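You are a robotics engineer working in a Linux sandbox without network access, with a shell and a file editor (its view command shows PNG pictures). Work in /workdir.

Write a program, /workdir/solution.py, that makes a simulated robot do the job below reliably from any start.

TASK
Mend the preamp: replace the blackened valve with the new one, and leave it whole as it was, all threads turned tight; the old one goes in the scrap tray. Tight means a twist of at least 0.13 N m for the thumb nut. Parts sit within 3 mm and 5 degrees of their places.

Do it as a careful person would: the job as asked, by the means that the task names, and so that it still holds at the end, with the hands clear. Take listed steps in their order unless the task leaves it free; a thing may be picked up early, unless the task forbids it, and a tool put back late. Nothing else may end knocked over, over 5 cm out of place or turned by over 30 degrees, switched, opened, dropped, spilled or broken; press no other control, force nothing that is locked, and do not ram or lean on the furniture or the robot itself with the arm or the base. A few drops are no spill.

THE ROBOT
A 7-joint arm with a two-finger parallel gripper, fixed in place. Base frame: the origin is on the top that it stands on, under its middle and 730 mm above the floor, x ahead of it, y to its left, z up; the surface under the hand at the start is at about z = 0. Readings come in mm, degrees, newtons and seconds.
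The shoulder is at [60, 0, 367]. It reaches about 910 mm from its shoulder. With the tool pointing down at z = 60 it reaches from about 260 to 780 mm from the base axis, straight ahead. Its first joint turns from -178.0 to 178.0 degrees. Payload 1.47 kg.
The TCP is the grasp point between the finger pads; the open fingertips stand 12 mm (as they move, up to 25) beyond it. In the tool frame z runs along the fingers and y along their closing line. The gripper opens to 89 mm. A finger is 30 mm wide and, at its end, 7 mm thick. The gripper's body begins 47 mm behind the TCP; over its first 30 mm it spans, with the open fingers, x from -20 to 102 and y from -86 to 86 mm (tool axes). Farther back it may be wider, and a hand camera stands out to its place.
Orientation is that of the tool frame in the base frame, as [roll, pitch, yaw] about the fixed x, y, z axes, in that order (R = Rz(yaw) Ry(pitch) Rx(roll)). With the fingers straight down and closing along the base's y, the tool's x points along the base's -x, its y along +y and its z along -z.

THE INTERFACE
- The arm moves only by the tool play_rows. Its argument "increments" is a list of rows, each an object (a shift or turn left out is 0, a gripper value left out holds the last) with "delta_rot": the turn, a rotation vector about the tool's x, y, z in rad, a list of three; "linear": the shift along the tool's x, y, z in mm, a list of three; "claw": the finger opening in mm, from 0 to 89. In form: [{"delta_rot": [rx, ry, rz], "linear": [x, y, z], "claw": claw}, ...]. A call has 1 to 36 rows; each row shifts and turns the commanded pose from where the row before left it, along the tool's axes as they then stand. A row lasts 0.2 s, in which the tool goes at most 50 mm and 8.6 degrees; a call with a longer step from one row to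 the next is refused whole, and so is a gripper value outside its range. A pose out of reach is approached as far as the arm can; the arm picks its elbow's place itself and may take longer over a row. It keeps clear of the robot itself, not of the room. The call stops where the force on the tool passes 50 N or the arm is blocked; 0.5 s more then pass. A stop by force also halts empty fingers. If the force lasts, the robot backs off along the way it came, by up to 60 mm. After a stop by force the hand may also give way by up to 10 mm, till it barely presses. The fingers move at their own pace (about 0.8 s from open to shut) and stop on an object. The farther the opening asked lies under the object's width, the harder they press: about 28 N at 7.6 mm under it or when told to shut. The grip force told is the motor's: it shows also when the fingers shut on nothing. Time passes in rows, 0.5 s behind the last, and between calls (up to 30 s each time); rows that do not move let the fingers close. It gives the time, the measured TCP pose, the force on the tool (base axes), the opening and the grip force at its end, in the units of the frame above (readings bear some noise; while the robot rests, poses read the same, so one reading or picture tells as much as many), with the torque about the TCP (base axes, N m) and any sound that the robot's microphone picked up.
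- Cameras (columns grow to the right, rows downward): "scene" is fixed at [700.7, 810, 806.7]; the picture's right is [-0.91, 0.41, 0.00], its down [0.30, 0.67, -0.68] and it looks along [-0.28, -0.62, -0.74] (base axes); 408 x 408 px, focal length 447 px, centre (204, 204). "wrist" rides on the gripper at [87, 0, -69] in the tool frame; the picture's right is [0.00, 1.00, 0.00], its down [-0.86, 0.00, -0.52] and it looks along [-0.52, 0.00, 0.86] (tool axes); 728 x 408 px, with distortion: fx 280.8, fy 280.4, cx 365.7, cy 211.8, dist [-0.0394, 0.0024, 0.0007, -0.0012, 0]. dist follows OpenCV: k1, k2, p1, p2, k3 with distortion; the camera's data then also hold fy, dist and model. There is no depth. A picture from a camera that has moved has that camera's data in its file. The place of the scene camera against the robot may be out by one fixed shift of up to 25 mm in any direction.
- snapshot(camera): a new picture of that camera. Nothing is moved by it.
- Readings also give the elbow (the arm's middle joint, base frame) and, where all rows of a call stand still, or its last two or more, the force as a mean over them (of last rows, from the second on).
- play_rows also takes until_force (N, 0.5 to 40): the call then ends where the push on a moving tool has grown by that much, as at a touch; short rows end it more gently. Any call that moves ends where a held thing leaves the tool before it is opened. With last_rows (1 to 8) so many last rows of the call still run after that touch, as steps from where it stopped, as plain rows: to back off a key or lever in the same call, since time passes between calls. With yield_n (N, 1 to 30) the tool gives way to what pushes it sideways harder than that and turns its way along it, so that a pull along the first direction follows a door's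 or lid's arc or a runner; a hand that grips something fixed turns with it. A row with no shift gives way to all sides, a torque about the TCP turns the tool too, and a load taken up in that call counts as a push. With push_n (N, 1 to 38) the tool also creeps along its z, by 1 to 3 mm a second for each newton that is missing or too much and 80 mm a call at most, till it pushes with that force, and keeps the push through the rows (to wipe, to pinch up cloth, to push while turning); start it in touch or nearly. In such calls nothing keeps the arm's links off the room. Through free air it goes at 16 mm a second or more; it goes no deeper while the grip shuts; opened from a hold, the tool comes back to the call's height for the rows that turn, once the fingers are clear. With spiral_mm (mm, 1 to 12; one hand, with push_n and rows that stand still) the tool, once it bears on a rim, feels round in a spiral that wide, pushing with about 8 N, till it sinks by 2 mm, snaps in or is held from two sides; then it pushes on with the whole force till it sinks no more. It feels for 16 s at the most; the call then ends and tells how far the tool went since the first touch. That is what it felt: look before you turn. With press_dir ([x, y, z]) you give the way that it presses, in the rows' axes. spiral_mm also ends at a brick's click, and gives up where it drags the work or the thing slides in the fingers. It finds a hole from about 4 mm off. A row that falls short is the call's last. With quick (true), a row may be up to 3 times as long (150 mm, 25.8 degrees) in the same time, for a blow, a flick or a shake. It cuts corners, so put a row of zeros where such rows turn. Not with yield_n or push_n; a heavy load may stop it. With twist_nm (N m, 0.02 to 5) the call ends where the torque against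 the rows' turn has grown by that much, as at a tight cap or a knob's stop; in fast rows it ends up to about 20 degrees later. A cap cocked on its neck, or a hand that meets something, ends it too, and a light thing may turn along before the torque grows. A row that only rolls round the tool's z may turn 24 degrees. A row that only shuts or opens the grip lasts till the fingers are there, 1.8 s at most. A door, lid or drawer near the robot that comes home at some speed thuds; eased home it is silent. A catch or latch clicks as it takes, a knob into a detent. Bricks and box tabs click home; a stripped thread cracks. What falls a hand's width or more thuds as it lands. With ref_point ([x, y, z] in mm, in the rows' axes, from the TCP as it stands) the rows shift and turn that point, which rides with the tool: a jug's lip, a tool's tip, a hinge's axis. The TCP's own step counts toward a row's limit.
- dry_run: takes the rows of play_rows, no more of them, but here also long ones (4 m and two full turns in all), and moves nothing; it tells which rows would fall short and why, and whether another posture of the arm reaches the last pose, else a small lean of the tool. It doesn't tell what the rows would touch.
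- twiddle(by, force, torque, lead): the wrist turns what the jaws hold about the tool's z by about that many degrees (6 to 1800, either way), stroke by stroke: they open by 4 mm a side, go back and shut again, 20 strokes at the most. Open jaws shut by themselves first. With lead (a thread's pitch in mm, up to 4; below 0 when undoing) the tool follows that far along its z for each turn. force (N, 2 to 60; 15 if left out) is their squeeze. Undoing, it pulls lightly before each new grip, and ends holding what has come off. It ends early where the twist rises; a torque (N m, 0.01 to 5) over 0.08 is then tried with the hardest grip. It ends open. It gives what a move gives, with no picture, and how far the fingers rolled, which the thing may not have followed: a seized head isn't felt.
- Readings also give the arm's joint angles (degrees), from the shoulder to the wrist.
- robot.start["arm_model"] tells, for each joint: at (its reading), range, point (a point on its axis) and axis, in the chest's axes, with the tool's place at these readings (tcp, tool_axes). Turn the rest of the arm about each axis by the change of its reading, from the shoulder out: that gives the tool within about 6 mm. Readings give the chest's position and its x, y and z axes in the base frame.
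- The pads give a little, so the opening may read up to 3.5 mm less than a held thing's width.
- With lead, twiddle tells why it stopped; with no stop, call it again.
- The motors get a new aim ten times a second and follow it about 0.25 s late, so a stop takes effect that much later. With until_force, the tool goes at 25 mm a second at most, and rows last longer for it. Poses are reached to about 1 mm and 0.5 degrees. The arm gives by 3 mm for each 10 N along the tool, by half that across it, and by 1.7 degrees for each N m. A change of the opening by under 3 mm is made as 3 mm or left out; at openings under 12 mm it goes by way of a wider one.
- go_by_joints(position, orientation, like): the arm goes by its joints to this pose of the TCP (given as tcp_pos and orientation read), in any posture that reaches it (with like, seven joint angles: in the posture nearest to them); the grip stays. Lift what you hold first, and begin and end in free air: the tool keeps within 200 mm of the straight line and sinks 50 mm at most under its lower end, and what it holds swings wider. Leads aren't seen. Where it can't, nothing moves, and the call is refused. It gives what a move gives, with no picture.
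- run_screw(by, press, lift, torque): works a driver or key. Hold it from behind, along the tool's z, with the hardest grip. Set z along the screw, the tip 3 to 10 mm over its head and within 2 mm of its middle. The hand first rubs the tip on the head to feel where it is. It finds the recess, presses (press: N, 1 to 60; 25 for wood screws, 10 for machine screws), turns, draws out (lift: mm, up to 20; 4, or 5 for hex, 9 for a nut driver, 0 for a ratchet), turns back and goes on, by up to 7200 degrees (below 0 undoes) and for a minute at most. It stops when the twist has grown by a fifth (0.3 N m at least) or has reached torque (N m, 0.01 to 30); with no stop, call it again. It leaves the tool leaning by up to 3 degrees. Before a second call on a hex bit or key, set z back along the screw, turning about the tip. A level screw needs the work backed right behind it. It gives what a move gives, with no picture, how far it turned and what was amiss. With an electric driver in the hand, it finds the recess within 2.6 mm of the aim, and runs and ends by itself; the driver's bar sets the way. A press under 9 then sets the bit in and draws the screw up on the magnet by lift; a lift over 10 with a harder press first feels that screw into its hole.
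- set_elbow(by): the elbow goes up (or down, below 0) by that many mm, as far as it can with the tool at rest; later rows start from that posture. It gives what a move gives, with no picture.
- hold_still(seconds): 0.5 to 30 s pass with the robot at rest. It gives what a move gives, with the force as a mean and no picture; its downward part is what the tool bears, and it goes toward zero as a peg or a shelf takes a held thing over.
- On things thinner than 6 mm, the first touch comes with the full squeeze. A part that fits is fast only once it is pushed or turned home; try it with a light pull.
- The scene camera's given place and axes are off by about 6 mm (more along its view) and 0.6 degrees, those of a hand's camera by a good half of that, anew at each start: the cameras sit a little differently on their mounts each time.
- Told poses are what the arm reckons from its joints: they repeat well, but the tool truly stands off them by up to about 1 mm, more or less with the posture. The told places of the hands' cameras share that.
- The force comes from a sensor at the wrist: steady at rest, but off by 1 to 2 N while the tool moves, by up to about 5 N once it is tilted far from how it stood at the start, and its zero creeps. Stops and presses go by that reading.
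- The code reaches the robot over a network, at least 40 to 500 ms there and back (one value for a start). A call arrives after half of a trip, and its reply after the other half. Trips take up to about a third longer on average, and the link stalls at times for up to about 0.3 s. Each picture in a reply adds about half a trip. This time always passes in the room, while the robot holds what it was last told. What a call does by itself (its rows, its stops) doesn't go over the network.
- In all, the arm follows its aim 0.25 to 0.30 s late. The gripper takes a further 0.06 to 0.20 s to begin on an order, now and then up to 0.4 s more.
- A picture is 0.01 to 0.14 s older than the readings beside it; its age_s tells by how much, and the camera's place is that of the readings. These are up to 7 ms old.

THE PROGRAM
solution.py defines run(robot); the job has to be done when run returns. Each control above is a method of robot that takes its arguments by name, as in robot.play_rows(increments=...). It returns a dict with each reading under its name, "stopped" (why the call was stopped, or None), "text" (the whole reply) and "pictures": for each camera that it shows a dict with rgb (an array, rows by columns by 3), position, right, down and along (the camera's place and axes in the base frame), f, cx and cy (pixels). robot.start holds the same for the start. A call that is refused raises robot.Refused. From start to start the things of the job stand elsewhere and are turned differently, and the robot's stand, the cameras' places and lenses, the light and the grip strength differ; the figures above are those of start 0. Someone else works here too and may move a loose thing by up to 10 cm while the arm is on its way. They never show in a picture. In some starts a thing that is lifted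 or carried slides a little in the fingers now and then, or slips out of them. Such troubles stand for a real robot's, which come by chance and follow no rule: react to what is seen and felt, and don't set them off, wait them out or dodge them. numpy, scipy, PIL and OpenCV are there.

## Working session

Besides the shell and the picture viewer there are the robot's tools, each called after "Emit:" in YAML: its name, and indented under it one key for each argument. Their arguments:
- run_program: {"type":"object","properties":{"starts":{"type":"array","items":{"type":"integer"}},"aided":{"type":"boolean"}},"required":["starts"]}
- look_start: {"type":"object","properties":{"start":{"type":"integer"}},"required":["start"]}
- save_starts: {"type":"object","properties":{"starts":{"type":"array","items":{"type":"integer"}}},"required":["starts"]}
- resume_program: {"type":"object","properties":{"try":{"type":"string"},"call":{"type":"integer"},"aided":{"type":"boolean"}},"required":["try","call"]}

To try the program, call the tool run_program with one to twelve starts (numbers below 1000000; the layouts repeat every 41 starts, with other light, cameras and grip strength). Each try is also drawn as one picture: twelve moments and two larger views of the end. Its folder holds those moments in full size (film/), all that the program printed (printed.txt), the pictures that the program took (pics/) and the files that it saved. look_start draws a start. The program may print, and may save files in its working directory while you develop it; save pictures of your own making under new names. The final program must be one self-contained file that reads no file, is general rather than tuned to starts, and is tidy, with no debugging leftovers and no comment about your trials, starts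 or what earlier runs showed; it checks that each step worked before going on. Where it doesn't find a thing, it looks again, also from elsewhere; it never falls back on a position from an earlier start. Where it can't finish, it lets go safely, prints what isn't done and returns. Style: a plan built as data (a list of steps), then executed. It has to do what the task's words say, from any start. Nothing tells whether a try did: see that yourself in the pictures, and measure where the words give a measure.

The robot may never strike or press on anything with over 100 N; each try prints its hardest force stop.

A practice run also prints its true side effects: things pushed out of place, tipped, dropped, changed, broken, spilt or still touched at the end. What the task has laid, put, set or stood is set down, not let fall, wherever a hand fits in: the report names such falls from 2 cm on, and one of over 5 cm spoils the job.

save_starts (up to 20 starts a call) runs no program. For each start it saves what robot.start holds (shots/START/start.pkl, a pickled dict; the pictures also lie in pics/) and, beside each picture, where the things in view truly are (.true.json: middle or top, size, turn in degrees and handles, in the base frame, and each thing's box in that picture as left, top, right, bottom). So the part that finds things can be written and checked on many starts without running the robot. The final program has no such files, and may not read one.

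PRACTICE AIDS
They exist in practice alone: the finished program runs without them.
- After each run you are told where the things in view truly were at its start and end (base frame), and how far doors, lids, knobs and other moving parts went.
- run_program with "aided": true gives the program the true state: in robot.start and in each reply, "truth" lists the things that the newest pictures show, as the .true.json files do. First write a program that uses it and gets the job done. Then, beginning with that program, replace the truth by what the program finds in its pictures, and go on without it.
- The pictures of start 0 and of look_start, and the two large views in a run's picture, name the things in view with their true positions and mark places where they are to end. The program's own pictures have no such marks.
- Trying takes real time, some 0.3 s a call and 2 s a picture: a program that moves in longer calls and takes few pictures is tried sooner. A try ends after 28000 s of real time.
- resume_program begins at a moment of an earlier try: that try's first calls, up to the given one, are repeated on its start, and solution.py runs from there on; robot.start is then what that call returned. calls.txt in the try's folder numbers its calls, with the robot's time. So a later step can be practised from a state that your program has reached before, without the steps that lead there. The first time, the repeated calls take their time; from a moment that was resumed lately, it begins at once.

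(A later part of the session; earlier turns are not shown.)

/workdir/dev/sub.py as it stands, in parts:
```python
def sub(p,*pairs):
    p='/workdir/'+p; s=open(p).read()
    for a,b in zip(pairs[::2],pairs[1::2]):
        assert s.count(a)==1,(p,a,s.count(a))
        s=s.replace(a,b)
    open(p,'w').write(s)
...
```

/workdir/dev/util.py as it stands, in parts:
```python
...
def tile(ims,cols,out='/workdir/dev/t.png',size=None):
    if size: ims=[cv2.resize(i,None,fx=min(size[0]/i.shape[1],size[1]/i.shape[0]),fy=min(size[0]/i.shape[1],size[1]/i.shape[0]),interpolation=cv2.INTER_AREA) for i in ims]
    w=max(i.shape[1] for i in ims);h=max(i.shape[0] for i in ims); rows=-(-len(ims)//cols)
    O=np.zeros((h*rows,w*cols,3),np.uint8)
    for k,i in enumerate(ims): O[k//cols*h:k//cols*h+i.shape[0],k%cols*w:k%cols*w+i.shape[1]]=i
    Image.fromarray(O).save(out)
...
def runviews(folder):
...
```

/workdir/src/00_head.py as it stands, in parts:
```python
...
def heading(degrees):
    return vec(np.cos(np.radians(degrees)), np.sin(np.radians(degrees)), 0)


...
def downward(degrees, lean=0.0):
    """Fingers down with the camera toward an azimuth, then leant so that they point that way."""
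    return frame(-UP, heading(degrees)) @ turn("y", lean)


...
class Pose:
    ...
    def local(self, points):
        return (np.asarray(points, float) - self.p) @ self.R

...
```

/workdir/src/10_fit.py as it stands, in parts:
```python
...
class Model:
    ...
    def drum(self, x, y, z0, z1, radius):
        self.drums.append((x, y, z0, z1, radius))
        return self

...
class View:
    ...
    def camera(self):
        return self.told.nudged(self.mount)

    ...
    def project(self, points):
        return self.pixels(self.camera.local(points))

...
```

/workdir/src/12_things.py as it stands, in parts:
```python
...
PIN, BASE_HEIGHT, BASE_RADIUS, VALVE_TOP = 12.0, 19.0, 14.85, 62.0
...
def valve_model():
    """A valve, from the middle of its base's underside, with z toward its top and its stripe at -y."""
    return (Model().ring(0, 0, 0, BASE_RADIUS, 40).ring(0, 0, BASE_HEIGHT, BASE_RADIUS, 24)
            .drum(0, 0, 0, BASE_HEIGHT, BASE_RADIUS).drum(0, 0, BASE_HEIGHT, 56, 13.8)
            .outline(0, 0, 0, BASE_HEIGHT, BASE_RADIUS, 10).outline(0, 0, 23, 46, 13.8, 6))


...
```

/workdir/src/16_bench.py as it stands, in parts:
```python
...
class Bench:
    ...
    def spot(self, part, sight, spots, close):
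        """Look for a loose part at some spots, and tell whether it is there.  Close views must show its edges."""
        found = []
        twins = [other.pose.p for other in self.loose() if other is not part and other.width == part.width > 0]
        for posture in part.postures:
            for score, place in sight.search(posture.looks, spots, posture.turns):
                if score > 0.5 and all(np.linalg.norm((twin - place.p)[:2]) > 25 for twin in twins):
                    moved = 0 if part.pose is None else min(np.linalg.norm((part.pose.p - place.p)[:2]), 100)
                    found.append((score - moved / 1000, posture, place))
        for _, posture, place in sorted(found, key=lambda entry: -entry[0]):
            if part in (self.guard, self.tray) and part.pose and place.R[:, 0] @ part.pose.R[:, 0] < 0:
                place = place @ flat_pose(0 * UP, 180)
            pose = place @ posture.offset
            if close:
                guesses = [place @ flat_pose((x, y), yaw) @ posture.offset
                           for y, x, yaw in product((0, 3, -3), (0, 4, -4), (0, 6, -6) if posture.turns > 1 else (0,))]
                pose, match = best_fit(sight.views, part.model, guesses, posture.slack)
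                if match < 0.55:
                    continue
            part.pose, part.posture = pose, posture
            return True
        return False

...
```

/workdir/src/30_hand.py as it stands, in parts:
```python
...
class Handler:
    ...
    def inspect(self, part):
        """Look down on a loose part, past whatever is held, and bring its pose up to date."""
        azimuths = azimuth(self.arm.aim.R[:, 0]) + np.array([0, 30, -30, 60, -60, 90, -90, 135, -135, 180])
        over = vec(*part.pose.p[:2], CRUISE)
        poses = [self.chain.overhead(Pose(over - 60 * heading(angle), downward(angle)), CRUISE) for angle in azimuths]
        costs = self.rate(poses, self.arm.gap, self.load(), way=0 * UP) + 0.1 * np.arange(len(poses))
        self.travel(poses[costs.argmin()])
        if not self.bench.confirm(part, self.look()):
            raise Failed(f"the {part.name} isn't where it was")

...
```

```bash
cd /workdir && cat src/40_job.py; cat solution.py; cat dev/mk.sh dev/trace.py dev/tr dev/util.py
```

```text
# -------------------------------------------------------------------- the job

NUT_GRIP, GUARD_GRIP, VALVE_GRIP = 27.5, 15.5, 54.0
NUT_OPEN, GUARD_OPEN, VALVE_OPEN = 32.0, 60.0, 46.0
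THREAD = 2180.0
TIGHT = 0.22
UPRIGHT_REACH = 705.0


def grips_from_above(height, azimuths):
    return [(0.0, Pose(UP * height, downward(angle))) for angle in azimuths]


def lying_grips(leans, skews, rolls):
    """Grips on a lying valve that just clear the bench.  A lean above 0 points the fingers toward its pins."""
    grips = []
    for lean, skew, roll, side in product(leans, skews, rolls, (1, -1)):
        axes = turn("z", skew) @ turn("x", roll) @ downward(90 + 90 * side, lean * side)
        if side * lean >= 0 or abs(lean) < 40:
            waist = vec(-6 * np.sign(lean * side), 0, 15)
            pose = Pose(vec(42, 0, 0) - axes @ waist, axes)
            lowest = min(pose(hand_skin(gap))[:, 2].min() for gap in (28, VALVE_OPEN + 4))
            grips.append(((skew / 25) ** 2 + (roll / 12) ** 2, pose.raised(2.5 - lowest)))
    return grips


class Job(Handler):
    """The steps of the job.  Each can be called again after it has failed."""

    drawn = 0 * UP

    def calibrate(self):
        """Fit the hand camera's place on its mount to four views of the preamp."""
        arm, bench = self.arm, self.bench
        centre = bench.preamp.pose.p * (1, 1, 0)
        self.travel(Pose(centre + UP * 240, downward(self.chain.bearing(centre) + 135)), claw=50)
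        views = [self.look()]
        for height in (180, 180, 240):
            arm.roll(90)
            arm.go(Pose(centre + UP * height, arm.aim.R))
            views.append(self.look())
        around = np.arange(-150, 151, 6)
        if not bench.spot(bench.preamp, Sight(views[-1:], bench.wood), grid(around, around, 0) + centre, False):
            raise Failed("the preamp isn't where it was")
        pose, match = fit(views, bench.preamp.model, bench.preamp.pose, ON_BENCH,
                          (14, 10, 8, 6, 4, 3, 2, 2, 1.5, 1.5), calibrate=True)
        if match < 0.7:
            arm.mount[:] = 0
            raise Failed("the pictures of the preamp don't agree")
        bench.preamp.pose = pose

    # Bringing the preamp within reach

    def slide_preamp(self, shift):
        """Slide the preamp over the bench, holding it by its guard."""
        bench = self.bench
        grips = grips_from_above(GUARD_GRIP, (0, 180))
        ends = self.rate([(bench.home(bench.guard) @ grip).shifted(shift) for _, grip in grips], GUARD_OPEN, but=[bench.preamp])
        grip = self.approach(bench.guard, grips, GUARD_OPEN, ends)
        if grip is None:
            raise Failed("the guard is out of reach")
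        self.close_on(bench.guard, grip)
        before = self.arm.pose.p
        arrived = not self.touch(grip.shifted(shift), force=15, step=3)
        self.arm.grip(GUARD_OPEN)
        slid = (self.arm.pose.p - before) * (1, 1, 0)
        bench.preamp.pose, self.drawn = bench.preamp.pose.shifted(slid), self.drawn + slid
        self.go(self.arm.aim.raised(HOVER))
        if not bench.confirm(bench.preamp, self.look()) or not arrived:
            raise Failed("the preamp doesn't slide as it should")

    def draw_near(self):
        """Slide the preamp toward the robot if the hand can't stand upright over both nuts."""
        bench = self.bench
        studs = np.array([bench.home(nut).p for nut in bench.nuts])
        if self.chain.radius(studs).max() < UPRIGHT_REACH:
            return
        shifts = np.vstack([circle(length, 0, 24) for length in range(10, 130, 8)])
        beyond = np.maximum(self.chain.radius(studs + shifts[:, None]).max(1) - (UPRIGHT_REACH - 12), 0)
        chassis = bench.preamp.pose(Model().box(-98, 98, -37, 73, 10, 10).skin(12))
        room = np.min([bench.distance(chassis + part * shifts[:, None], but=[bench.preamp]).min(1) for part in (0.5, 1)], 0)
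        costs = beyond / 4 + np.linalg.norm(shifts, axis=1) / 30 + 8 * np.maximum(1 - room / 25, 0) ** 2
        self.slide_preamp(shifts[costs.argmin()])

    def slide_back(self):
        if np.linalg.norm(self.drawn) > 5:
            self.slide_preamp(-self.drawn)

    # Parts that are put aside and fetched again

    def fetch(self, part):
        """Have a nut or the guard in the jaws, gripped from above."""
        if self.bench.held is part:
            return
        grips, opening = ((grips_from_above(GUARD_HEIGHT + GUARD_GRIP, (0, 180)), GUARD_OPEN) if part is self.bench.guard
                          else (grips_from_above(NUT_GRIP, AROUND), NUT_OPEN + 6))
        if not self.pick_up(part, grips, opening):
            raise Failed(f"the {part.name} lies out of reach")

    def put_aside(self):
        """Set whatever is held on the bench."""
        part = self.bench.held
        if part is self.bench.guard:
            self.park([downward(angle) for angle in AROUND], GUARD_OPEN, GUARD_FLAT)
        elif part in self.bench.nuts:
            self.park([downward(angle) for angle in AROUND[::3]], NUT_OPEN, NUT_FLAT)
        elif part:
            self.park([turn("z", angle) @ self.arm.aim.R for angle in AROUND[::2]], VALVE_OPEN,
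                      STANDING if (self.arm.aim @ self.bench.grasp).tilt < 10 else LYING)

    # Thumb nuts

    def stroke(self, nut):
        """The two ends of the widest clear turn of the hand over a nut, as azimuths from its bearing."""
        centre = self.bench.home(nut).p + UP * NUT_GRIP
        offsets = np.arange(-150, 151, 15)
        poses = [Pose(centre, downward(self.chain.bearing(centre) + offset)) for offset in offsets]
        clear = (self.clearance(poses, NUT_OPEN, but=[self.bench.preamp]) > 12) & (self.chain.solve(poses)[1] > 0.05)
        labels, _ = ndimage.label(clear)
        widest = offsets[labels == 1 + np.bincount(labels, minlength=2)[1:].argmax()]
        if len(widest) < 4:
            raise Failed(f"there is no room to turn the {nut.name}")
        return widest[0], widest[-1]

    def roll_to(self, offset):
        """Roll the upright hand to an azimuth from its bearing."""
        aim = self.arm.aim
        self.arm.roll(wrap(azimuth(aim.R[:, 0]) - self.chain.bearing(aim.p)) - offset)

    def straddle(self, nut):
        """Bring the open jaws round a nut on its stud; return the ends of their stroke."""
        home = self.bench.home(nut)
        middle = self.chain.bearing(home.p) + np.mean(self.stroke(nut)) - home.yaw
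        grip = self.approach(nut, grips_from_above(NUT_GRIP + nut.undone * PITCH / 360, [middle]), NUT_OPEN)
        if grip is None:
            raise Failed(f"the {nut.name} is out of reach")
        self.come_down(nut, grip)
        return self.stroke(nut)

    def unscrew(self, nut):
        """Undo a nut and lift it off its stud."""
        arm = self.arm
        first, last = self.straddle(nut)
        span = last - first
        for _ in range(int(1.6 * THREAD / span)):
            self.roll_to(first)
            self.shut_on(nut)
            rise = min(span, THREAD - nut.undone)
            if not arm.roll(-span, -rise * PITCH / 360):
                raise Failed(f"the {nut.name} won't turn")
            nut.undone += rise
            if nut.undone > THREAD - 50:
                seat = arm.aim
                if not arm.touch(seat.raised(7), force=3.5, step=1):
                    self.hold(nut, arm.pose @ Pose(vec(0, 0, NUT_GRIP), turn("x", 180)))
                    self.go(seat.raised(30), step=10)
                    return
                arm.go(seat)
            arm.grip(NUT_OPEN)
        raise Failed(f"the {nut.name} doesn't come off")

    def remove_nut(self, nut):
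        if nut.fitted:
            self.unscrew(nut)
        self.put_aside()

    def screw_down(self, nut):
        """Run a nut down its thread and turn it tight."""
        arm, bench = self.arm, self.bench
        first, last = self.straddle(nut)
        span, axis = last - first, arm.aim.p
        for _ in range(int(1.6 * THREAD / span)):
            self.roll_to(last)
            self.shut_on(nut)
            preload = 1.5 * (nut.undone > THREAD - 700)
            if preload:
                arm.go(arm.aim.raised(-preload))
            sink = min(span, nut.undone)
            snug = not arm.roll(span, sink * PITCH / 360, twist_nm=0.1)
            arm.grip(NUT_OPEN)
            if snug:
                break
            nut.undone -= sink
            if preload:
                arm.go(arm.aim.raised(preload))
        else:
            raise Failed(f"the {nut.name} doesn't take its thread")
        self.roll_to((first + last) / 2)
        arm.go(Pose(vec(*axis[:2], bench.home(nut).p[2] + NUT_GRIP), downward(azimuth(arm.aim.R[:, 0]))))
        if not any(arm.twiddle(40, TIGHT) for _ in range(4)):
            raise Failed(f"the {nut.name} doesn't get tight")
        arm.grip(NUT_OPEN)
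        arm.go(arm.aim.raised(HOVER))
        nut.undone = 0

    def fit_nut(self, nut):
        bench = self.bench
        if not nut.fitted:
            self.fetch(nut)
            first, last = self.stroke(nut)
            bearing = self.chain.bearing(bench.home(nut).p)
            across = sorted(wrap(bench.preamp.pose.yaw + vec(90, -90) - bearing), key=abs)
            self.seat(nut, bearing + np.clip(across, first, last), STUD_TOP - GUARD_TOP, 4.5, 3.0, NUT_OPEN)
            nut.undone = THREAD
            self.let_go(nut, NUT_OPEN)
        self.screw_down(nut)

    # Seating

    def seat(self, part, azimuths, rim, depth, force, opening):
        """Lower the held part toward its home till it has sunk by a depth below the rim that it would land on.

        azimuths are those that a round part allows the hand; others must lie as their home does.
        """
        arm, bench = self.arm, self.bench

        def tool_pose(yaw):
            return flat_pose(bench.home(part).p, yaw, bench.home(part).p[2]) @ bench.grasp.inv()

        yaws = [angle + (Pose(0 * UP, downward(0)) @ bench.grasp).yaw for angle in azimuths] or [bench.home(part).yaw]
        costs = self.rate([tool_pose(yaw) for yaw in yaws], opening, but=[bench.preamp]) + 0.2 * np.arange(len(yaws))
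        if np.isinf(costs.min()):
            raise Failed(f"the place of the {part.name} is out of reach")
        yaw = yaws[costs.argmin()] - bench.home(part).yaw
        self.travel(tool_pose(yaw + bench.home(part).yaw).raised(rim + 25))
        for miss in [0 * UP] * 3 + [*circle(0.8, 0, 6), *circle(1.5, 0, 8)]:
            view = self.look()
            self.check_grasp(view)
            before = bench.preamp.pose
            if not bench.confirm(bench.preamp, view) or np.linalg.norm(bench.preamp.pose.p - before.p) > 12:
                raise Failed("the preamp isn't where it was")
            goal = tool_pose(yaw + bench.home(part).yaw).shifted(miss)
            self.go(goal.raised(rim + 20), goal.raised(rim + 4), step=10, rest=1)
            self.touch(goal.raised(rim - depth - 3), force)
            sunk = goal.p[2] + rim - arm.pose.p[2]
            if sunk > depth - 1.5:
                return
            self.go(goal.raised(rim + 25))
        raise Failed(f"the {part.name} doesn't go into its place")

    def let_go(self, part, opening):
        """Leave the held part fitted."""
        self.bench.held = None
        self.bench.set_fitted(part, True)
        self.arm.go(self.arm.aim.raised(0.5))
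        self.arm.grip(opening)
        self.arm.go(self.arm.aim.raised(HOVER), step=15)

    # The guard

    def lift_out(self, part, grips, opening, height, force):
        """Grip a fitted part and draw it straight up."""
        grip = self.approach(part, grips, opening)
        if grip is None:
            raise Failed(f"the {part.name} is out of reach")
        self.close_on(part, grip)
        home = self.bench.home(part)
        if self.arm.touch(grip.raised(height), force):
            self.arm.go(grip)
            raise Failed(f"the {part.name} is stuck")
        self.hold(part, home.raised(height))
        self.check_held()
        self.go(grip.raised(height + 25))

    def remove_guard(self):
        if self.bench.guard.fitted:
            self.lift_out(self.bench.guard, grips_from_above(GUARD_GRIP, (0, 180)), GUARD_OPEN, 16, 6)
        self.put_aside()

    def fit_guard(self):
        guard = self.bench.guard
        self.fetch(guard)
        self.seat(guard, [], STUD_TOP - GUARD_TOP + 2, STUD_TOP - GUARD_TOP + 2, 4.0, GUARD_OPEN)
        self.let_go(guard, GUARD_OPEN)

    # The valves

    def tell_valves_apart(self):
        bench = self.bench
        poses = [bench.preamp.place @ Pose(vec(0, 30 * side, 150), downward(90 * side)) for side in (-1, 1)]
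        self.travel(poses[(self.rate(poses, VALVE_OPEN) + (0, 0.5)).argmin()], claw=70)
        view = self.look()
        if not bench.confirm(bench.preamp, view):
            raise Failed("the preamp isn't where it was")
        bench.old.home = bench.new.home = Pose(vec(SOCKET, 0, SOCKET_TOP))

    def pull_old_valve(self):
        bench = self.bench
        if bench.old.fitted:
            self.lift_out(bench.old, grips_from_above(VALVE_GRIP, (0, 180, 20, 160, -20, 200)), VALVE_OPEN, 22, 30)

    def scrap_old_valve(self):
        """Lay the old valve in the tray, as flat as the hand can, and see that it lies there."""
        bench, old = self.bench, self.bench.old
        if bench.held is not old:
            if old.posture is SCRAPPED:
                return
            self.fetch_valve(old)
        self.inspect(bench.tray)
        tray = bench.tray.pose
        turns = [downward(tray.yaw + angle, lean) for angle in AROUND for lean in range(0, 66, 5)]
        poses = [self.resting(tray.p, axes, TRAY_FLOOR) for axes in turns]
        across, _, slope = np.array([(pose @ bench.grasp).R[:, 2] @ tray.R for pose in poses]).T
        costs = self.rate(poses, VALVE_OPEN, way=UP * HOVER) + 3 * slope ** 2 + 2 * across ** 2
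        if np.isinf(costs.min()):
            raise Failed("the scrap tray is out of reach")
        goal = poses[costs.argmin()]
        self.travel(goal.raised(HOVER))
        self.set_down(goal, VALVE_OPEN - 6, SCRAPPED)
        self.inspect(old)
        if old.posture is not SCRAPPED:
            raise Failed("the blackened valve doesn't lie in the tray")

    def fetch_valve(self, valve):
        """Pick up a loose valve in any way."""
        grips = (grips_from_above(PIN + VALVE_GRIP, AROUND) if valve.posture is STANDING else
                 lying_grips((0, 20, -20, 35, -35, 50, -50), (0, 15, -15, 30, -30, 45, -45), (0, 10, -10, 20, -20)))
        if not self.pick_up(valve, grips, VALVE_OPEN + 4):
            raise Failed(f"the {valve.name} lies out of reach")

    def stand_new_valve(self):
        """Stand the new valve on its pins, so that it can be gripped from above."""
        bench, new = self.bench, self.bench.new
        grips = lying_grips((55, 60, 51), (0, 10, -10, 20, -20, 30, -30), (0,))
        if new.posture is STANDING:
            return
        if not self.pick_up(new, grips, VALVE_OPEN + 4):
< truncated lines 328-330 >
                return self.rate([flat_pose(pose.p, azimuth(pose.R[:, 2])) @ grips[0][1] for pose in poses], VALVE_OPEN + 4)

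            level = frame(vec(1, 0, 0), UP) @ frame(bench.grasp.R[:, 2], -UP).T
            self.park([turn("z", angle) @ level for angle in AROUND], VALVE_OPEN, LYING, next_pick)
            if not self.pick_up(new, grips, VALVE_OPEN + 4):
                raise Failed("the new valve lies out of reach")
        self.check_grasp(self.look())
        self.park([turn("z", angle) @ bench.grasp.R.T for angle in AROUND], VALVE_OPEN + 4, STANDING)

    def fit_new_valve(self):
        arm, bench = self.arm, self.bench
        new = bench.new
        self.stand_new_valve()
        centre = new.pose.p * (1, 1, 0) + UP * (PIN + VALVE_GRIP + HOVER)
        angle = None
        for offset in (0, 120, -120):
            if angle is None:
                self.travel(Pose(centre, downward(self.chain.bearing(centre) + offset)), claw=VALVE_OPEN)
                view = self.look()
                if not bench.confirm(new, view) or new.posture is not STANDING:
                    raise Failed("the new valve doesn't stand where it was put")
                angle = stripe_angle([view], new.pose)
        if angle is None:
            raise Failed("the stripe on the new valve is not to be seen")
        stripe = new.pose.yaw + angle - 90
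        offsets = (50, -50, 40, -40, 60, -60)
        inserting = [bench.home(new) @ Pose(UP * VALVE_GRIP, downward(offset - 90)) for offset in offsets]
        grips = grips_from_above(PIN + VALVE_GRIP, [stripe + offset - new.place.yaw for offset in offsets])
        if not self.pick_up(new, grips, VALVE_OPEN, self.rate(inserting, VALVE_OPEN - 6)):
            raise Failed("the new valve stands out of reach")
        view = self.look()
        self.check_grasp(view)
        angle = stripe_angle([view], view.tool @ bench.grasp)
        if angle is None:
            raise Failed("the stripe on the new valve is not to be seen")
        bench.grasp = bench.grasp @ flat_pose(0 * UP, angle)
        self.seat(new, [], PIN, 5.5, 7.0, VALVE_OPEN - 6)
        self.press_home(new)
        self.let_go(new, VALVE_OPEN - 6)

    def press_home(self, valve):
        """Push a valve whose pins have found their holes till it snaps in, giving way sideways."""
        arm, bench = self.arm, self.bench
        for _ in range(10):
            self.go(arm.aim.shifted(np.clip(0.3 * arm.force * (1, 1, 0), -1, 1) - 2.5 * UP), rest=2)
            height = (arm.pose @ bench.grasp).p[2] - bench.home(valve).p[2]
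            if "snap" in arm.text or arm.force[2] > 30:
                break
        self.go(Pose(arm.pose.p, arm.aim.R))
        if height > 2.5:
            self.go(arm.aim.raised(HOVER), step=4)
            raise Failed("the new valve doesn't go home")

    def recover(self):
        """After a failure: get the hand clear and empty, and take a fresh look at the bench."""
        arm = self.arm
        arm.aim = arm.pose
        if not self.bench.held:
            arm.grip(max(arm.gap + 14, NUT_OPEN) if arm.gap < 70 else arm.gap)
        if arm.aim.p[2] < CRUISE - HOVER:
            self.touch(arm.aim.backed(HOVER), force=15, step=5)
        if self.bench.held:
            self.put_aside()
        self.survey()


# ------------------------------------------------------------------- the plan

TRIES = 4


def make_plan(job):
    """The steps in their order: what each is called, what does it, and on what."""
    left, right = job.bench.nuts
    return [
        ("find the things on the bench", job.survey),
        ("calibrate the hand camera", job.calibrate),
        ("bring the preamp within reach", job.draw_near),
        ("take off the left thumb nut", job.remove_nut, left),
        ("take off the right thumb nut", job.remove_nut, right),
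        ("take off the guard", job.remove_guard),
        ("tell which valve is blackened", job.tell_valves_apart),
        ("pull the blackened valve", job.pull_old_valve),
        ("lay the blackened valve in the scrap tray", job.scrap_old_valve),
        ("fit the new valve", job.fit_new_valve),
        ("put the guard back", job.fit_guard),
        ("screw on the left thumb nut", job.fit_nut, left),
        ("screw on the right thumb nut", job.fit_nut, right),
        ("slide the preamp back", job.slide_back),
    ]


def carry_out(job, name, action, *arguments):
    """Do a step, recovering and trying again if it fails; tell whether it worked."""
    for attempt in range(TRIES):
        try:
            if attempt:
                job.recover()
            action(*arguments)
            return True
        except Failed as trouble:
            print(f"Trying to {name}: {trouble}.")
    return False


def run(robot):
    job = Job(robot)
    plan = make_plan(job)
    for number, step in enumerate(plan):
        if not carry_out(job, *step):
            print("Not done: " + "; ".join(name for name, *_ in plan[number:]) + ".")
            return
    print("The preamp is mended.")
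import numpy as np
def run(robot):
    def go(rows,**k):
        o=robot.play_rows(increments=rows,**k); print(o['tcp_pos'],o['orientation'],o['wrist_force'],o['moment'],o['finger_gap'],o['stopped'])
    for i in range(4): go([{'linear':[0,0,-2]},{},{}])
    go([{'linear':[0,0,2]}]*4+[{},{}])
    for i in range(4): go([{'linear':[2,2,0]}]*2+[{},{}])
#!/bin/bash
# mk.sh [tries] [extra files]
cd /workdir && T=${1:-4}; shift; cat src/*.py dev/trace.py "$@" | sed "s/^TRIES = 4/TRIES = $T/" > solution.py && python -c "import ast;ast.parse(open('/workdir/solution.py').read())"


# ---- development trace
import pickle as _pk, time as _tm, traceback as _tb
_LOG=open('trace.txt','w'); _TRUTH=[]; _VIEWS=[]
def L(*a):
    _LOG.write(' '.join(np.array2string(x,precision=2,suppress_small=True) if isinstance(x,np.ndarray) else f'{x:.2f}' if isinstance(x,float) else str(x) for x in a)+'\n'); _LOG.flush()
class _Robot:
    def __init__(s,r): s.r=r; s.start=r.start; s.Refused=r.Refused; s.n=0
    def __getattr__(s,name):
        f=getattr(s.r,name)
        def g(**k):
            s.n+=1; o=f(**k)
            if o.get('truth'): _TRUTH[:]=o['truth']
            if name=='snapshot': L(f'#{s.n} look'); return o
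            x=o['text'].split('chest axes')[-1].split('\n')[1:]
            opts={a:b for a,b in k.items() if a not in('increments','position','orientation','like','camera')}
            import sys; fr=sys._getframe(1); st=[]
            while fr and len(st)<12:
                if fr.f_code.co_name not in('play','go','move','carry_out','run','g','w','<module>','_run0'): st.append(fr.f_code.co_name)
                if fr.f_code.co_name=='carry_out': break
                fr=fr.f_back
            L(f'#{s.n}',o['t'],'<'.join(st[:3]),opts or '',o['tcp_pos'],'az',round(wrap(o['orientation'][2]),1),'q7',round(o['joint angles'][6]),'F',o['wrist_force'],'Mz',o['moment'][2],'gap',o['finger_gap'],'STOP '+o['stopped'][:110] if o['stopped'] else '',' | '.join(l[:160] for l in x if l and not l.startswith(('mean','picture','stopped'))))
            if o.get('truth'): _TRUTH[:]=o['truth']
            return o
        return g
def _wrap(cls,name,after):
    f=getattr(cls,name)
    def w(s,*a,**k):
        r=f(s,*a,**k); after(s,r,*a); return r
    setattr(cls,name,w)
def _truth(part):
    p=part.pose((0,0,25)) if 'valve' in part.name else part.pose((0,18,0)) if part.name=='preamp' else part.pose.p
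    c=[t for t in _TRUTH if part.name.split()[-1] in t['name'].split()[-1:]]
    if not c: return ''
    t=min(c,key=lambda t:np.linalg.norm(np.array(t.get('centre',t.get('top')))[:2]-p[:2]))
    return f"err {np.round(p[:2]-t.get('centre',t.get('top'))[:2],1)} true z {t.get('centre',t.get('top'))[2]} yaw {t['yaw']} tilt {t.get('tilt')}"
def _seen(s,r,part,*a): L('   seen',part.name,r,*((part.pose.p,part.pose.yaw,_truth(part)) if r else ()))
_wrap(Bench,'spot',_seen); _wrap(Bench,'confirm',_seen)
_wrap(Handler,'check_grasp',lambda s,r,v:L('   grasp',s.bench.grasp.p,np.degrees(Rotation.from_matrix(s.bench.grasp.R).as_euler('xyz'))))
_wrap(Handler,'hold',lambda s,r,*a:L('   hold',s.bench.grasp.p,np.degrees(Rotation.from_matrix(s.bench.grasp.R).as_euler('xyz'))))
def _keep(s,v):
    b=s.bench; _VIEWS.append(dict(n=s.arm.robot.n,told=(v.told.p,v.told.R),mount=v.mount.copy(),tool=(v.tool.p,v.tool.R),gap=s.arm.gap,wood=b.wood,truth=list(_TRUTH),held=b.held and b.held.name,grasp=b.held and (b.grasp.p,b.grasp.R),
        parts={p.name:(p.fitted,p.pose and (p.pose.p,p.pose.R)) for p in b.parts}))
_wrap(Handler,'look',_keep)
_fit0=fit; _best0=best_fit; _quiet=[0]
def _say(tag,model,pose,r): L('  ',tag,len(model.points),'match',float(r[1]),'moved',r[0].p-pose.p,np.degrees(turn_between(pose.R,r[0].R)))
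def fit(views,model,pose,*a,**k):
    r=_fit0(views,model,pose,*a,**k)
    if _quiet[0]: _quiet[0]+=1
    else: _say('fit',model,pose,r)
    return r
def best_fit(views,model,gs,*a,**k):
    _quiet[0]=1; r=_best0(views,model,gs,*a,**k); _say(f'best({_quiet[0]-1})',model,gs[0],r); _quiet[0]=0; return r
_search0=Sight.search
def _search(s,*a,**k):
    r=_search0(s,*a,**k); L('   search',[(round(x[0],2),np.round(x[1].p[:2]).astype(int).tolist()) for x in r]); return r
Sight.search=_search
_stripe0=stripe_angle
def stripe_angle(v,p):
    r=_stripe0(v,p); L('   stripe',r,None if r is None else wrap(r+p.yaw),[(t['yaw']) for t in _TRUTH if t['name']=='valve']); return r
_carry0=carry_out
def carry_out(job,name,*a):
    L('==',name,round(_tm.process_time())); return _carry0(job,name,*a)
_F0=Failed.__init__
def _F(s,m): _F0(s,m); L('   FAILED',m)
Failed.__init__=_F
_run0=run
def run(robot):
    try: _run0(_Robot(robot))
    finally: _pk.dump(_VIEWS,open('views.pkl','wb'))
#!/bin/bash
# tr run start from-pattern count
sed -n "/$3/,\$p" /workdir/runs/$1_start$2/trace.txt | grep -v 'survey\|travel<\|^$' | sed -e 's/stopped in row \([0-9]*\): the force on the tool changed by as much as was asked.*/touch@\1/' -e "s/{'until_force': \(.*\)}/uf\1/" -e 's/, /,/g' -e 's/  */ /g' | uniq | cut -c1-${5:-170} | head -${4:-40}
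import glob,json,pickle,sys,os,numpy as np,cv2
from PIL import Image
def source(): return ''.join(open(f).read() for f in sorted(glob.glob('/workdir/src/*.py')))
exec(compile(source(),'/workdir/solution.py','exec'),globals())
CAMT=Pose(vec(87.6,0.0,-69.4),np.column_stack([vec(0,1,0),vec(-0.857,0,-0.515),vec(-0.515,0,0.857)]))
def load(png,mount,gap=89,camt=None):
    pic=json.load(open(png.replace('.png','.json'))); pic['rgb']=np.array(Image.open(png).convert('RGB'))
    v=View(pic,mount)
    if 'wrist' in png: v.tool=v.told@(camt or CAMT).inv(); v.blinds=[(hand_model(gap),v.tool)]
    return v
def overlay(v,items,sc=3,crop=None,others=()):
    im=cv2.resize(np.clip(v.rgb*1.25,0,255).astype(np.uint8),None,fx=sc,fy=sc,interpolation=cv2.INTER_CUBIC)
    al=[]
    for m,pose in items:
        eye=pose.local(v.camera.p); P,T=m.edges(eye); W=pose(P)
        k=v.shows(W,owner=m)&~m.hides(eye,P)
        for o,w in others: k&=~o.hides(w.local(v.camera.p),w.local(W),1.0)
        uv=(v.project(W[k])+0.5)*sc-0.5; al.append(uv)
        for u in uv: cv2.circle(im,(int(round(u[0]*16)),int(round(u[1]*16))),16,(0,255,255),-1,cv2.LINE_AA,4)
    if crop=='auto':
        al=np.vstack(al)
        if len(al):
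            lo=np.maximum(al.min(0)-30,0).astype(int); hi=(al.max(0)+30).astype(int); im=im[lo[1]:hi[1],lo[0]:hi[0]]
    elif crop: im=im[crop[1]*sc:crop[3]*sc,crop[0]*sc:crop[2]*sc]
    return im
def tile(ims,cols,out='/workdir/dev/t.png',size=None):
    if size: ims=[cv2.resize(i,None,fx=min(size[0]/i.shape[1],size[1]/i.shape[0]),fy=min(size[0]/i.shape[1],size[1]/i.shape[0]),interpolation=cv2.INTER_AREA) for i in ims]
    w=max(i.shape[1] for i in ims);h=max(i.shape[0] for i in ims); rows=-(-len(ims)//cols)
    O=np.zeros((h*rows,w*cols,3),np.uint8)
    for k,i in enumerate(ims): O[k//cols*h:k//cols*h+i.shape[0],k%cols*w:k%cols*w+i.shape[1]]=i
    Image.fromarray(O).save(out)
np.set_printoptions(precision=2,suppress=True,linewidth=170)
def collected(folder):
    log,truth,cp,cR,az=pickle.load(open(folder+'/log.pkl','rb')); files=sorted(glob.glob(folder+'/pics/*wrist.png'))[1:]
    cam=Pose(cp,cR); mount=np.zeros(6); out={}
    for (tag,pic,gap,*_),f in zip(log,files):
        pic=dict(pic,rgb=np.array(Image.open(f).convert('RGB'))); v=View(pic,mount); v.tool=v.told@cam.inv(); v.blinds=[(hand_model(gap),v.tool)]; v.gap=gap
        out.setdefault(tag,[]).append(v)
    T={}
    for t in truth: T[t['name'] if not(t['name']=='valve' and t['centre'][2]<30) else 'spare']=flat_pose(t['centre'],t['yaw'])
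    T['preamp']=flat_pose(T['valve guard'].p,T['valve guard'].yaw)
    return out,T,mount
def dimfit(build,D0,groups,free,spans=(6,5,4,3,2,2,1.5,1.5),prior=2):
    "groups: list of [views, pose, slack6]"
    D=dict(D0); n=len(free); x=np.r_[[D[k] for k in free],np.zeros(6*len(groups))]; x0=x.copy()
    sl=np.r_[np.full(n,prior),np.concatenate([g[2] for g in groups])]
    def setx(x):
        D.update(zip(free,x[:n])); return build(type('D',(),D)),[g[1].nudged(x[n+6*i:n+6*i+6]) for i,g in enumerate(groups)]
    for span in spans:
        m,ps=setx(x); obs=[]
        for gi,g in enumerate(groups):
            for v in g[0]:
                A=ps[gi]; eye=A.local(v.camera.p); P,T=m.edges(eye); k=np.where(v.shows(A(P),span+2)&~m.hides(eye,P))[0]
                uv=v.project(A(P[k])); t=unit(v.project(A(P[k]+.01*T[k]))-uv); nn=t[:,::-1]*(1,-1); off,st=find_edges(v,uv,nn,span)
                obs.append((gi,v,k,uv+nn*off[:,None],nn,np.sqrt(np.clip((st-.15)/.6,0,1))))
        def res(x):
            m,ps=setx(x); r=[]
            for gi,v,k,q,nn,w in obs:
                A=ps[gi]; P,T=m.edges(A.local(v.camera.p)); r.append(w*((v.project(A(P[np.minimum(k,len(P)-1)]))-q)*nn).sum(1)/(0.3*span))
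            return np.concatenate(r+[(x-x0)/sl])
        r=res(x); J=np.stack([(res(x+1e-6*e)-r)/1e-6 for e in np.eye(len(x))],1); N=len(r)-len(x); d=np.zeros(len(x))
        for it in range(5):
            w=1/(1+(r+J@d)**2); w[N:]=1; d=-np.linalg.solve(J.T@(J*w[:,None]),J.T@(w*r))
        x=x+d
    print('res',np.median(np.abs(res(x)[:N]))*.3*span,{k:round(float(D[k]),2) for k in free})
    return setx(x)
def runviews(folder):
    R=pickle.load(open(folder+'/views.pkl','rb')); files=sorted(glob.glob(folder+'/pics/*wrist.png')); files=files[len(files)-len(R):]; out={}
    models={'guard':guard_model(),'nut':nut_model(),'valve':valve_model()}
    for r,f in zip(R,files):
        pic=json.load(open(f.replace('.png','.json'))); pic['rgb']=np.array(Image.open(f).convert('RGB'))
        v=View(pic,r['mount']); v.told=Pose(*r['told']); v.tool=Pose(*r['tool']); v.blinds=[(hand_model(r['gap']),v.tool)]; v.r=r; v.file=f
        v.parts={k:(p[1] and Pose(*p[1])) for k,p in r['parts'].items()}; v.held=None
        if r['held']:
            v.held=models[r['held'].split()[-1]]; v.grasp=Pose(*r['grasp']); v.blinds.append((v.held,v.tool@v.grasp))
        out[r['n']]=v
    return out
```

```bash
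cd /workdir && sed -n 262,285p src/40_job.py; ls runs | tail -30; sed -n 20,30p runs/022_start5/calls.txt | cut -c1-200
```

```text
        self.check_held()
        self.go(grip.raised(height + 25))

    def remove_guard(self):
        if self.bench.guard.fitted:
            self.lift_out(self.bench.guard, grips_from_above(GUARD_GRIP, (0, 180)), GUARD_OPEN, 16, 6)
        self.put_aside()

    def fit_guard(self):
        guard = self.bench.guard
        self.fetch(guard)
        self.seat(guard, [], STUD_TOP - GUARD_TOP + 2, STUD_TOP - GUARD_TOP + 2, 4.0, GUARD_OPEN)
        self.let_go(guard, GUARD_OPEN)

    # The valves

    def tell_valves_apart(self):
        bench = self.bench
        poses = [bench.preamp.place @ Pose(vec(0, 30 * side, 150), downward(90 * side)) for side in (-1, 1)]
        self.travel(poses[(self.rate(poses, VALVE_OPEN) + (0, 0.5)).argmin()], claw=70)
        view = self.look()
        if not bench.confirm(bench.preamp, view):
            raise Failed("the preamp isn't where it was")
        bench.old.home = bench.new.home = Pose(vec(SOCKET, 0, SOCKET_TOP))
008_start0
009_start0
010_start0
011_start0
012_start0
013_start0
014_start0
015_start0
016_start0
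017_start0
018_start1
018_start18
018_start4
019_start0
019_start1
019_start10
019_start11
019_start2
019_start3
019_start4
019_start5
019_start6
019_start7
019_start8
019_start9
020_start0
021_start0
022_start0
022_start5
022_start7
20 28.3 s go_by_joints
21 29.7 s play_rows
22 29.8 s snapshot
23 30.7 s play_rows
24 33.1 s play_rows
25 34.9 s play_rows
26 36.4 s play_rows
27 38.5 s play_rows
28 39.5 s play_rows
29 39.7 s snapshot
30 41.2 s play_rows
```

Emit:
resume_program:
  try: "022_start5"
  call: 25

```text
start 5: the program ran to its end; ended at 47 s after 9 calls; force stops 0; side effects: preamp guard is still touched; picture: runs/023_start5/film.png
truly, at the start (base frame, mm): valve preamp middle [612.0, 388.0, 58.0], turned -111.0 degrees; valve guard middle [595.0, 395.0, 100.0], turned -111.0 degrees; valve middle [605.0, 423.0, 61.0], turned -111.0 degrees; valve middle [750.0, 200.0, 15.0], turned -69.0 degrees; thumb nut middle [623.0, 471.0, 112.0], turned -111.0 degrees; thumb nut middle [566.0, 318.0, 112.0], turned -111.0 degrees; blackened valve middle [584.0, 367.0, 61.0], turned -111.0 degrees; scrap tray top [632.0, 142.0, 4.0], turned 33.0 degrees; scrap tray middle [632.0, 142.0, 13.0], turned 33.0 degrees; noise module middle [530.0, -3.0, 26.0], turned -138.0 degrees
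truly, at the end (base frame, mm): valve preamp middle [598.0, 381.0, 58.0], turned -110.0 degrees; valve guard middle [581.0, 387.0, 100.0], turned -110.0 degrees; valve middle [591.0, 415.0, 61.0], turned -110.0 degrees; valve middle [750.0, 200.0, 15.0], turned -69.0 degrees; thumb nut middle [609.0, 464.0, 112.0], turned -110.0 degrees; thumb nut middle [552.0, 310.0, 112.0], turned -110.0 degrees; blackened valve middle [570.0, 359.0, 61.0], turned -110.0 degrees; valve block middle [822.0, 331.0, 10.0], turned -135.0 degrees; scrap tray middle [632.0, 142.0, 13.0], turned 33.0 degrees; preamp leaflet middle [838.0, 72.0, 133.0], turned -133.0 degrees; noise module middle [530.0, -3.0, 26.0], turned -138.0 degrees
[594.6, 394.4, 120.8] [179.9, 0.1, -110.7] [-2.1, -0.2, -4.1] [0.39, 0.0, 0.14] 44.0 None
[594.6, 394.4, 120.8] [179.9, 0.0, -110.6] [-1.1, 1.3, -9.7] [0.03, 0.12, 0.11] 44.0 None
[594.6, 394.4, 120.9] [179.9, 0.0, -110.6] [-0.4, 1.8, -14.4] [0.34, -0.03, 0.16] 44.0 None
[594.5, 394.4, 120.9] [179.9, 0.0, -110.6] [0.9, 3.5, -16.4] [-0.21, 0.17, 0.01] 44.0 None
[594.5, 394.4, 121.0] [180.0, 0.0, -110.6] [-6.4, -1.6, 0.0] [-0.4, 0.29, -0.07] 44.0 None
[594.4, 394.3, 121.0] [-179.8, 0.4, -110.6] [6.9, 6.9, -4.0] [-0.07, 0.22, 0.09] 44.0 None
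[589.9, 391.4, 121.4] [-179.5, 0.7, -110.5] [8.2, 5.7, -4.7] [0.24, -0.13, 0.31] 44.0 None
[584.8, 388.7, 121.3] [-179.5, 0.5, -110.5] [6.5, 4.6, -2.9] [-0.28, 0.07, 0.18] 44.0 None
[580.8, 386.3, 121.3] [-179.5, 0.6, -110.5] [7.4, 4.9, -3.5] [-0.24, 0.01, 0.12] 44.0 None
```

```bash
cd /workdir && cat dev/sub.py && cat > /tmp/e.py <<'EOF'
import sys; sys.path.insert(0,'/workdir/dev')
from sub import *
sub('src/12_things.py',"""            .drum(0, 0, 0, BASE_HEIGHT, BASE_RADIUS).drum(0, 0, BASE_HEIGHT, 56, 13.8)
""","""            .drum(0, 0, -PIN, 0, 9.5).drum(0, 0, 0, BASE_HEIGHT, BASE_RADIUS).drum(0, 0, BASE_HEIGHT, 56, 13.8)
""")
sub('src/30_hand.py',"Pose(over - 60 * heading(angle), downward(angle))","Pose(over, downward(angle))")
sub('src/16_bench.py',"product((0, 3, -3), (0, 4, -4),","product((0, 3, -3), (0, 4, -4, 8, -8),")
sub('src/40_job.py',"force=15, step=3)","force=28, step=3)","UPRIGHT_REACH = 705.0","UPRIGHT_REACH = 715.0")
EOF
python /tmp/e.py; sed -n 322,336p src/40_job.py; cat > /tmp/v.py <<'EOF'
exec(open('/workdir/dev/util.py').read())
ims=[]
for run in ('022_start0','022_start7','021_start0'):
    V=runviews('/workdir/runs/'+run)
    for n,v in V.items():
        f={k:p[0] for k,p in v.r['parts'].items()}
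        if not f['guard'] and f['blackened valve'] and v.r['held'] is None:
            P=v.parts['preamp']; uv=v.project(P((0,0,70))[None])[0]; print(run,n,uv, P.local(v.camera.p))
            x,y=int(uv[0]),int(uv[1]); ims.append(cv2.resize(v.rgb[max(y-80,0):y+80,max(x-110,0):x+110].astype(np.uint8),None,fx=3,fy=3,interpolation=cv2.INTER_CUBIC))
tile(ims,2)
EOF
python /tmp/v.py
```

```text
def sub(p,*pairs):
    p='/workdir/'+p; s=open(p).read()
    for a,b in zip(pairs[::2],pairs[1::2]):
        assert s.count(a)==1,(p,a,s.count(a))
        s=s.replace(a,b)
    open(p,'w').write(s)
def between(p,a,b,new):
    p='/workdir/'+p; s=open(p).read(); i=s.index(a); j=s.index(b,i+1) if b else len(s)
    open(p,'w').write(s[:i]+new+s[j:])
        """Stand the new valve on its pins, so that it can be gripped from above."""
        bench, new = self.bench, self.bench.new
        grips = lying_grips((55, 60, 51), (0, 10, -10, 20, -20, 30, -30), (0,))
        if new.posture is STANDING:
            return
        if not self.pick_up(new, grips, VALVE_OPEN + 4):
            self.fetch_valve(new)

            def next_pick(poses):
                return self.rate([flat_pose(pose.p, azimuth(pose.R[:, 2])) @ grips[0][1] for pose in poses], VALVE_OPEN + 4)

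            level = frame(vec(1, 0, 0), UP) @ frame(bench.grasp.R[:, 2], -UP).T
            self.park([turn("z", angle) @ level for angle in AROUND], VALVE_OPEN, LYING, next_pick)
            if not self.pick_up(new, grips, VALVE_OPEN + 4):
                raise Failed("the new valve lies out of reach")
022_start7 136 [366.61 242.25] [  -0.01 -110.68  216.97]
022_start7 140 [385.54 256.11] [106.74 -26.33 201.53]
021_start0 130 [364.37 254.23] [117.69  -0.93 211.38]
```

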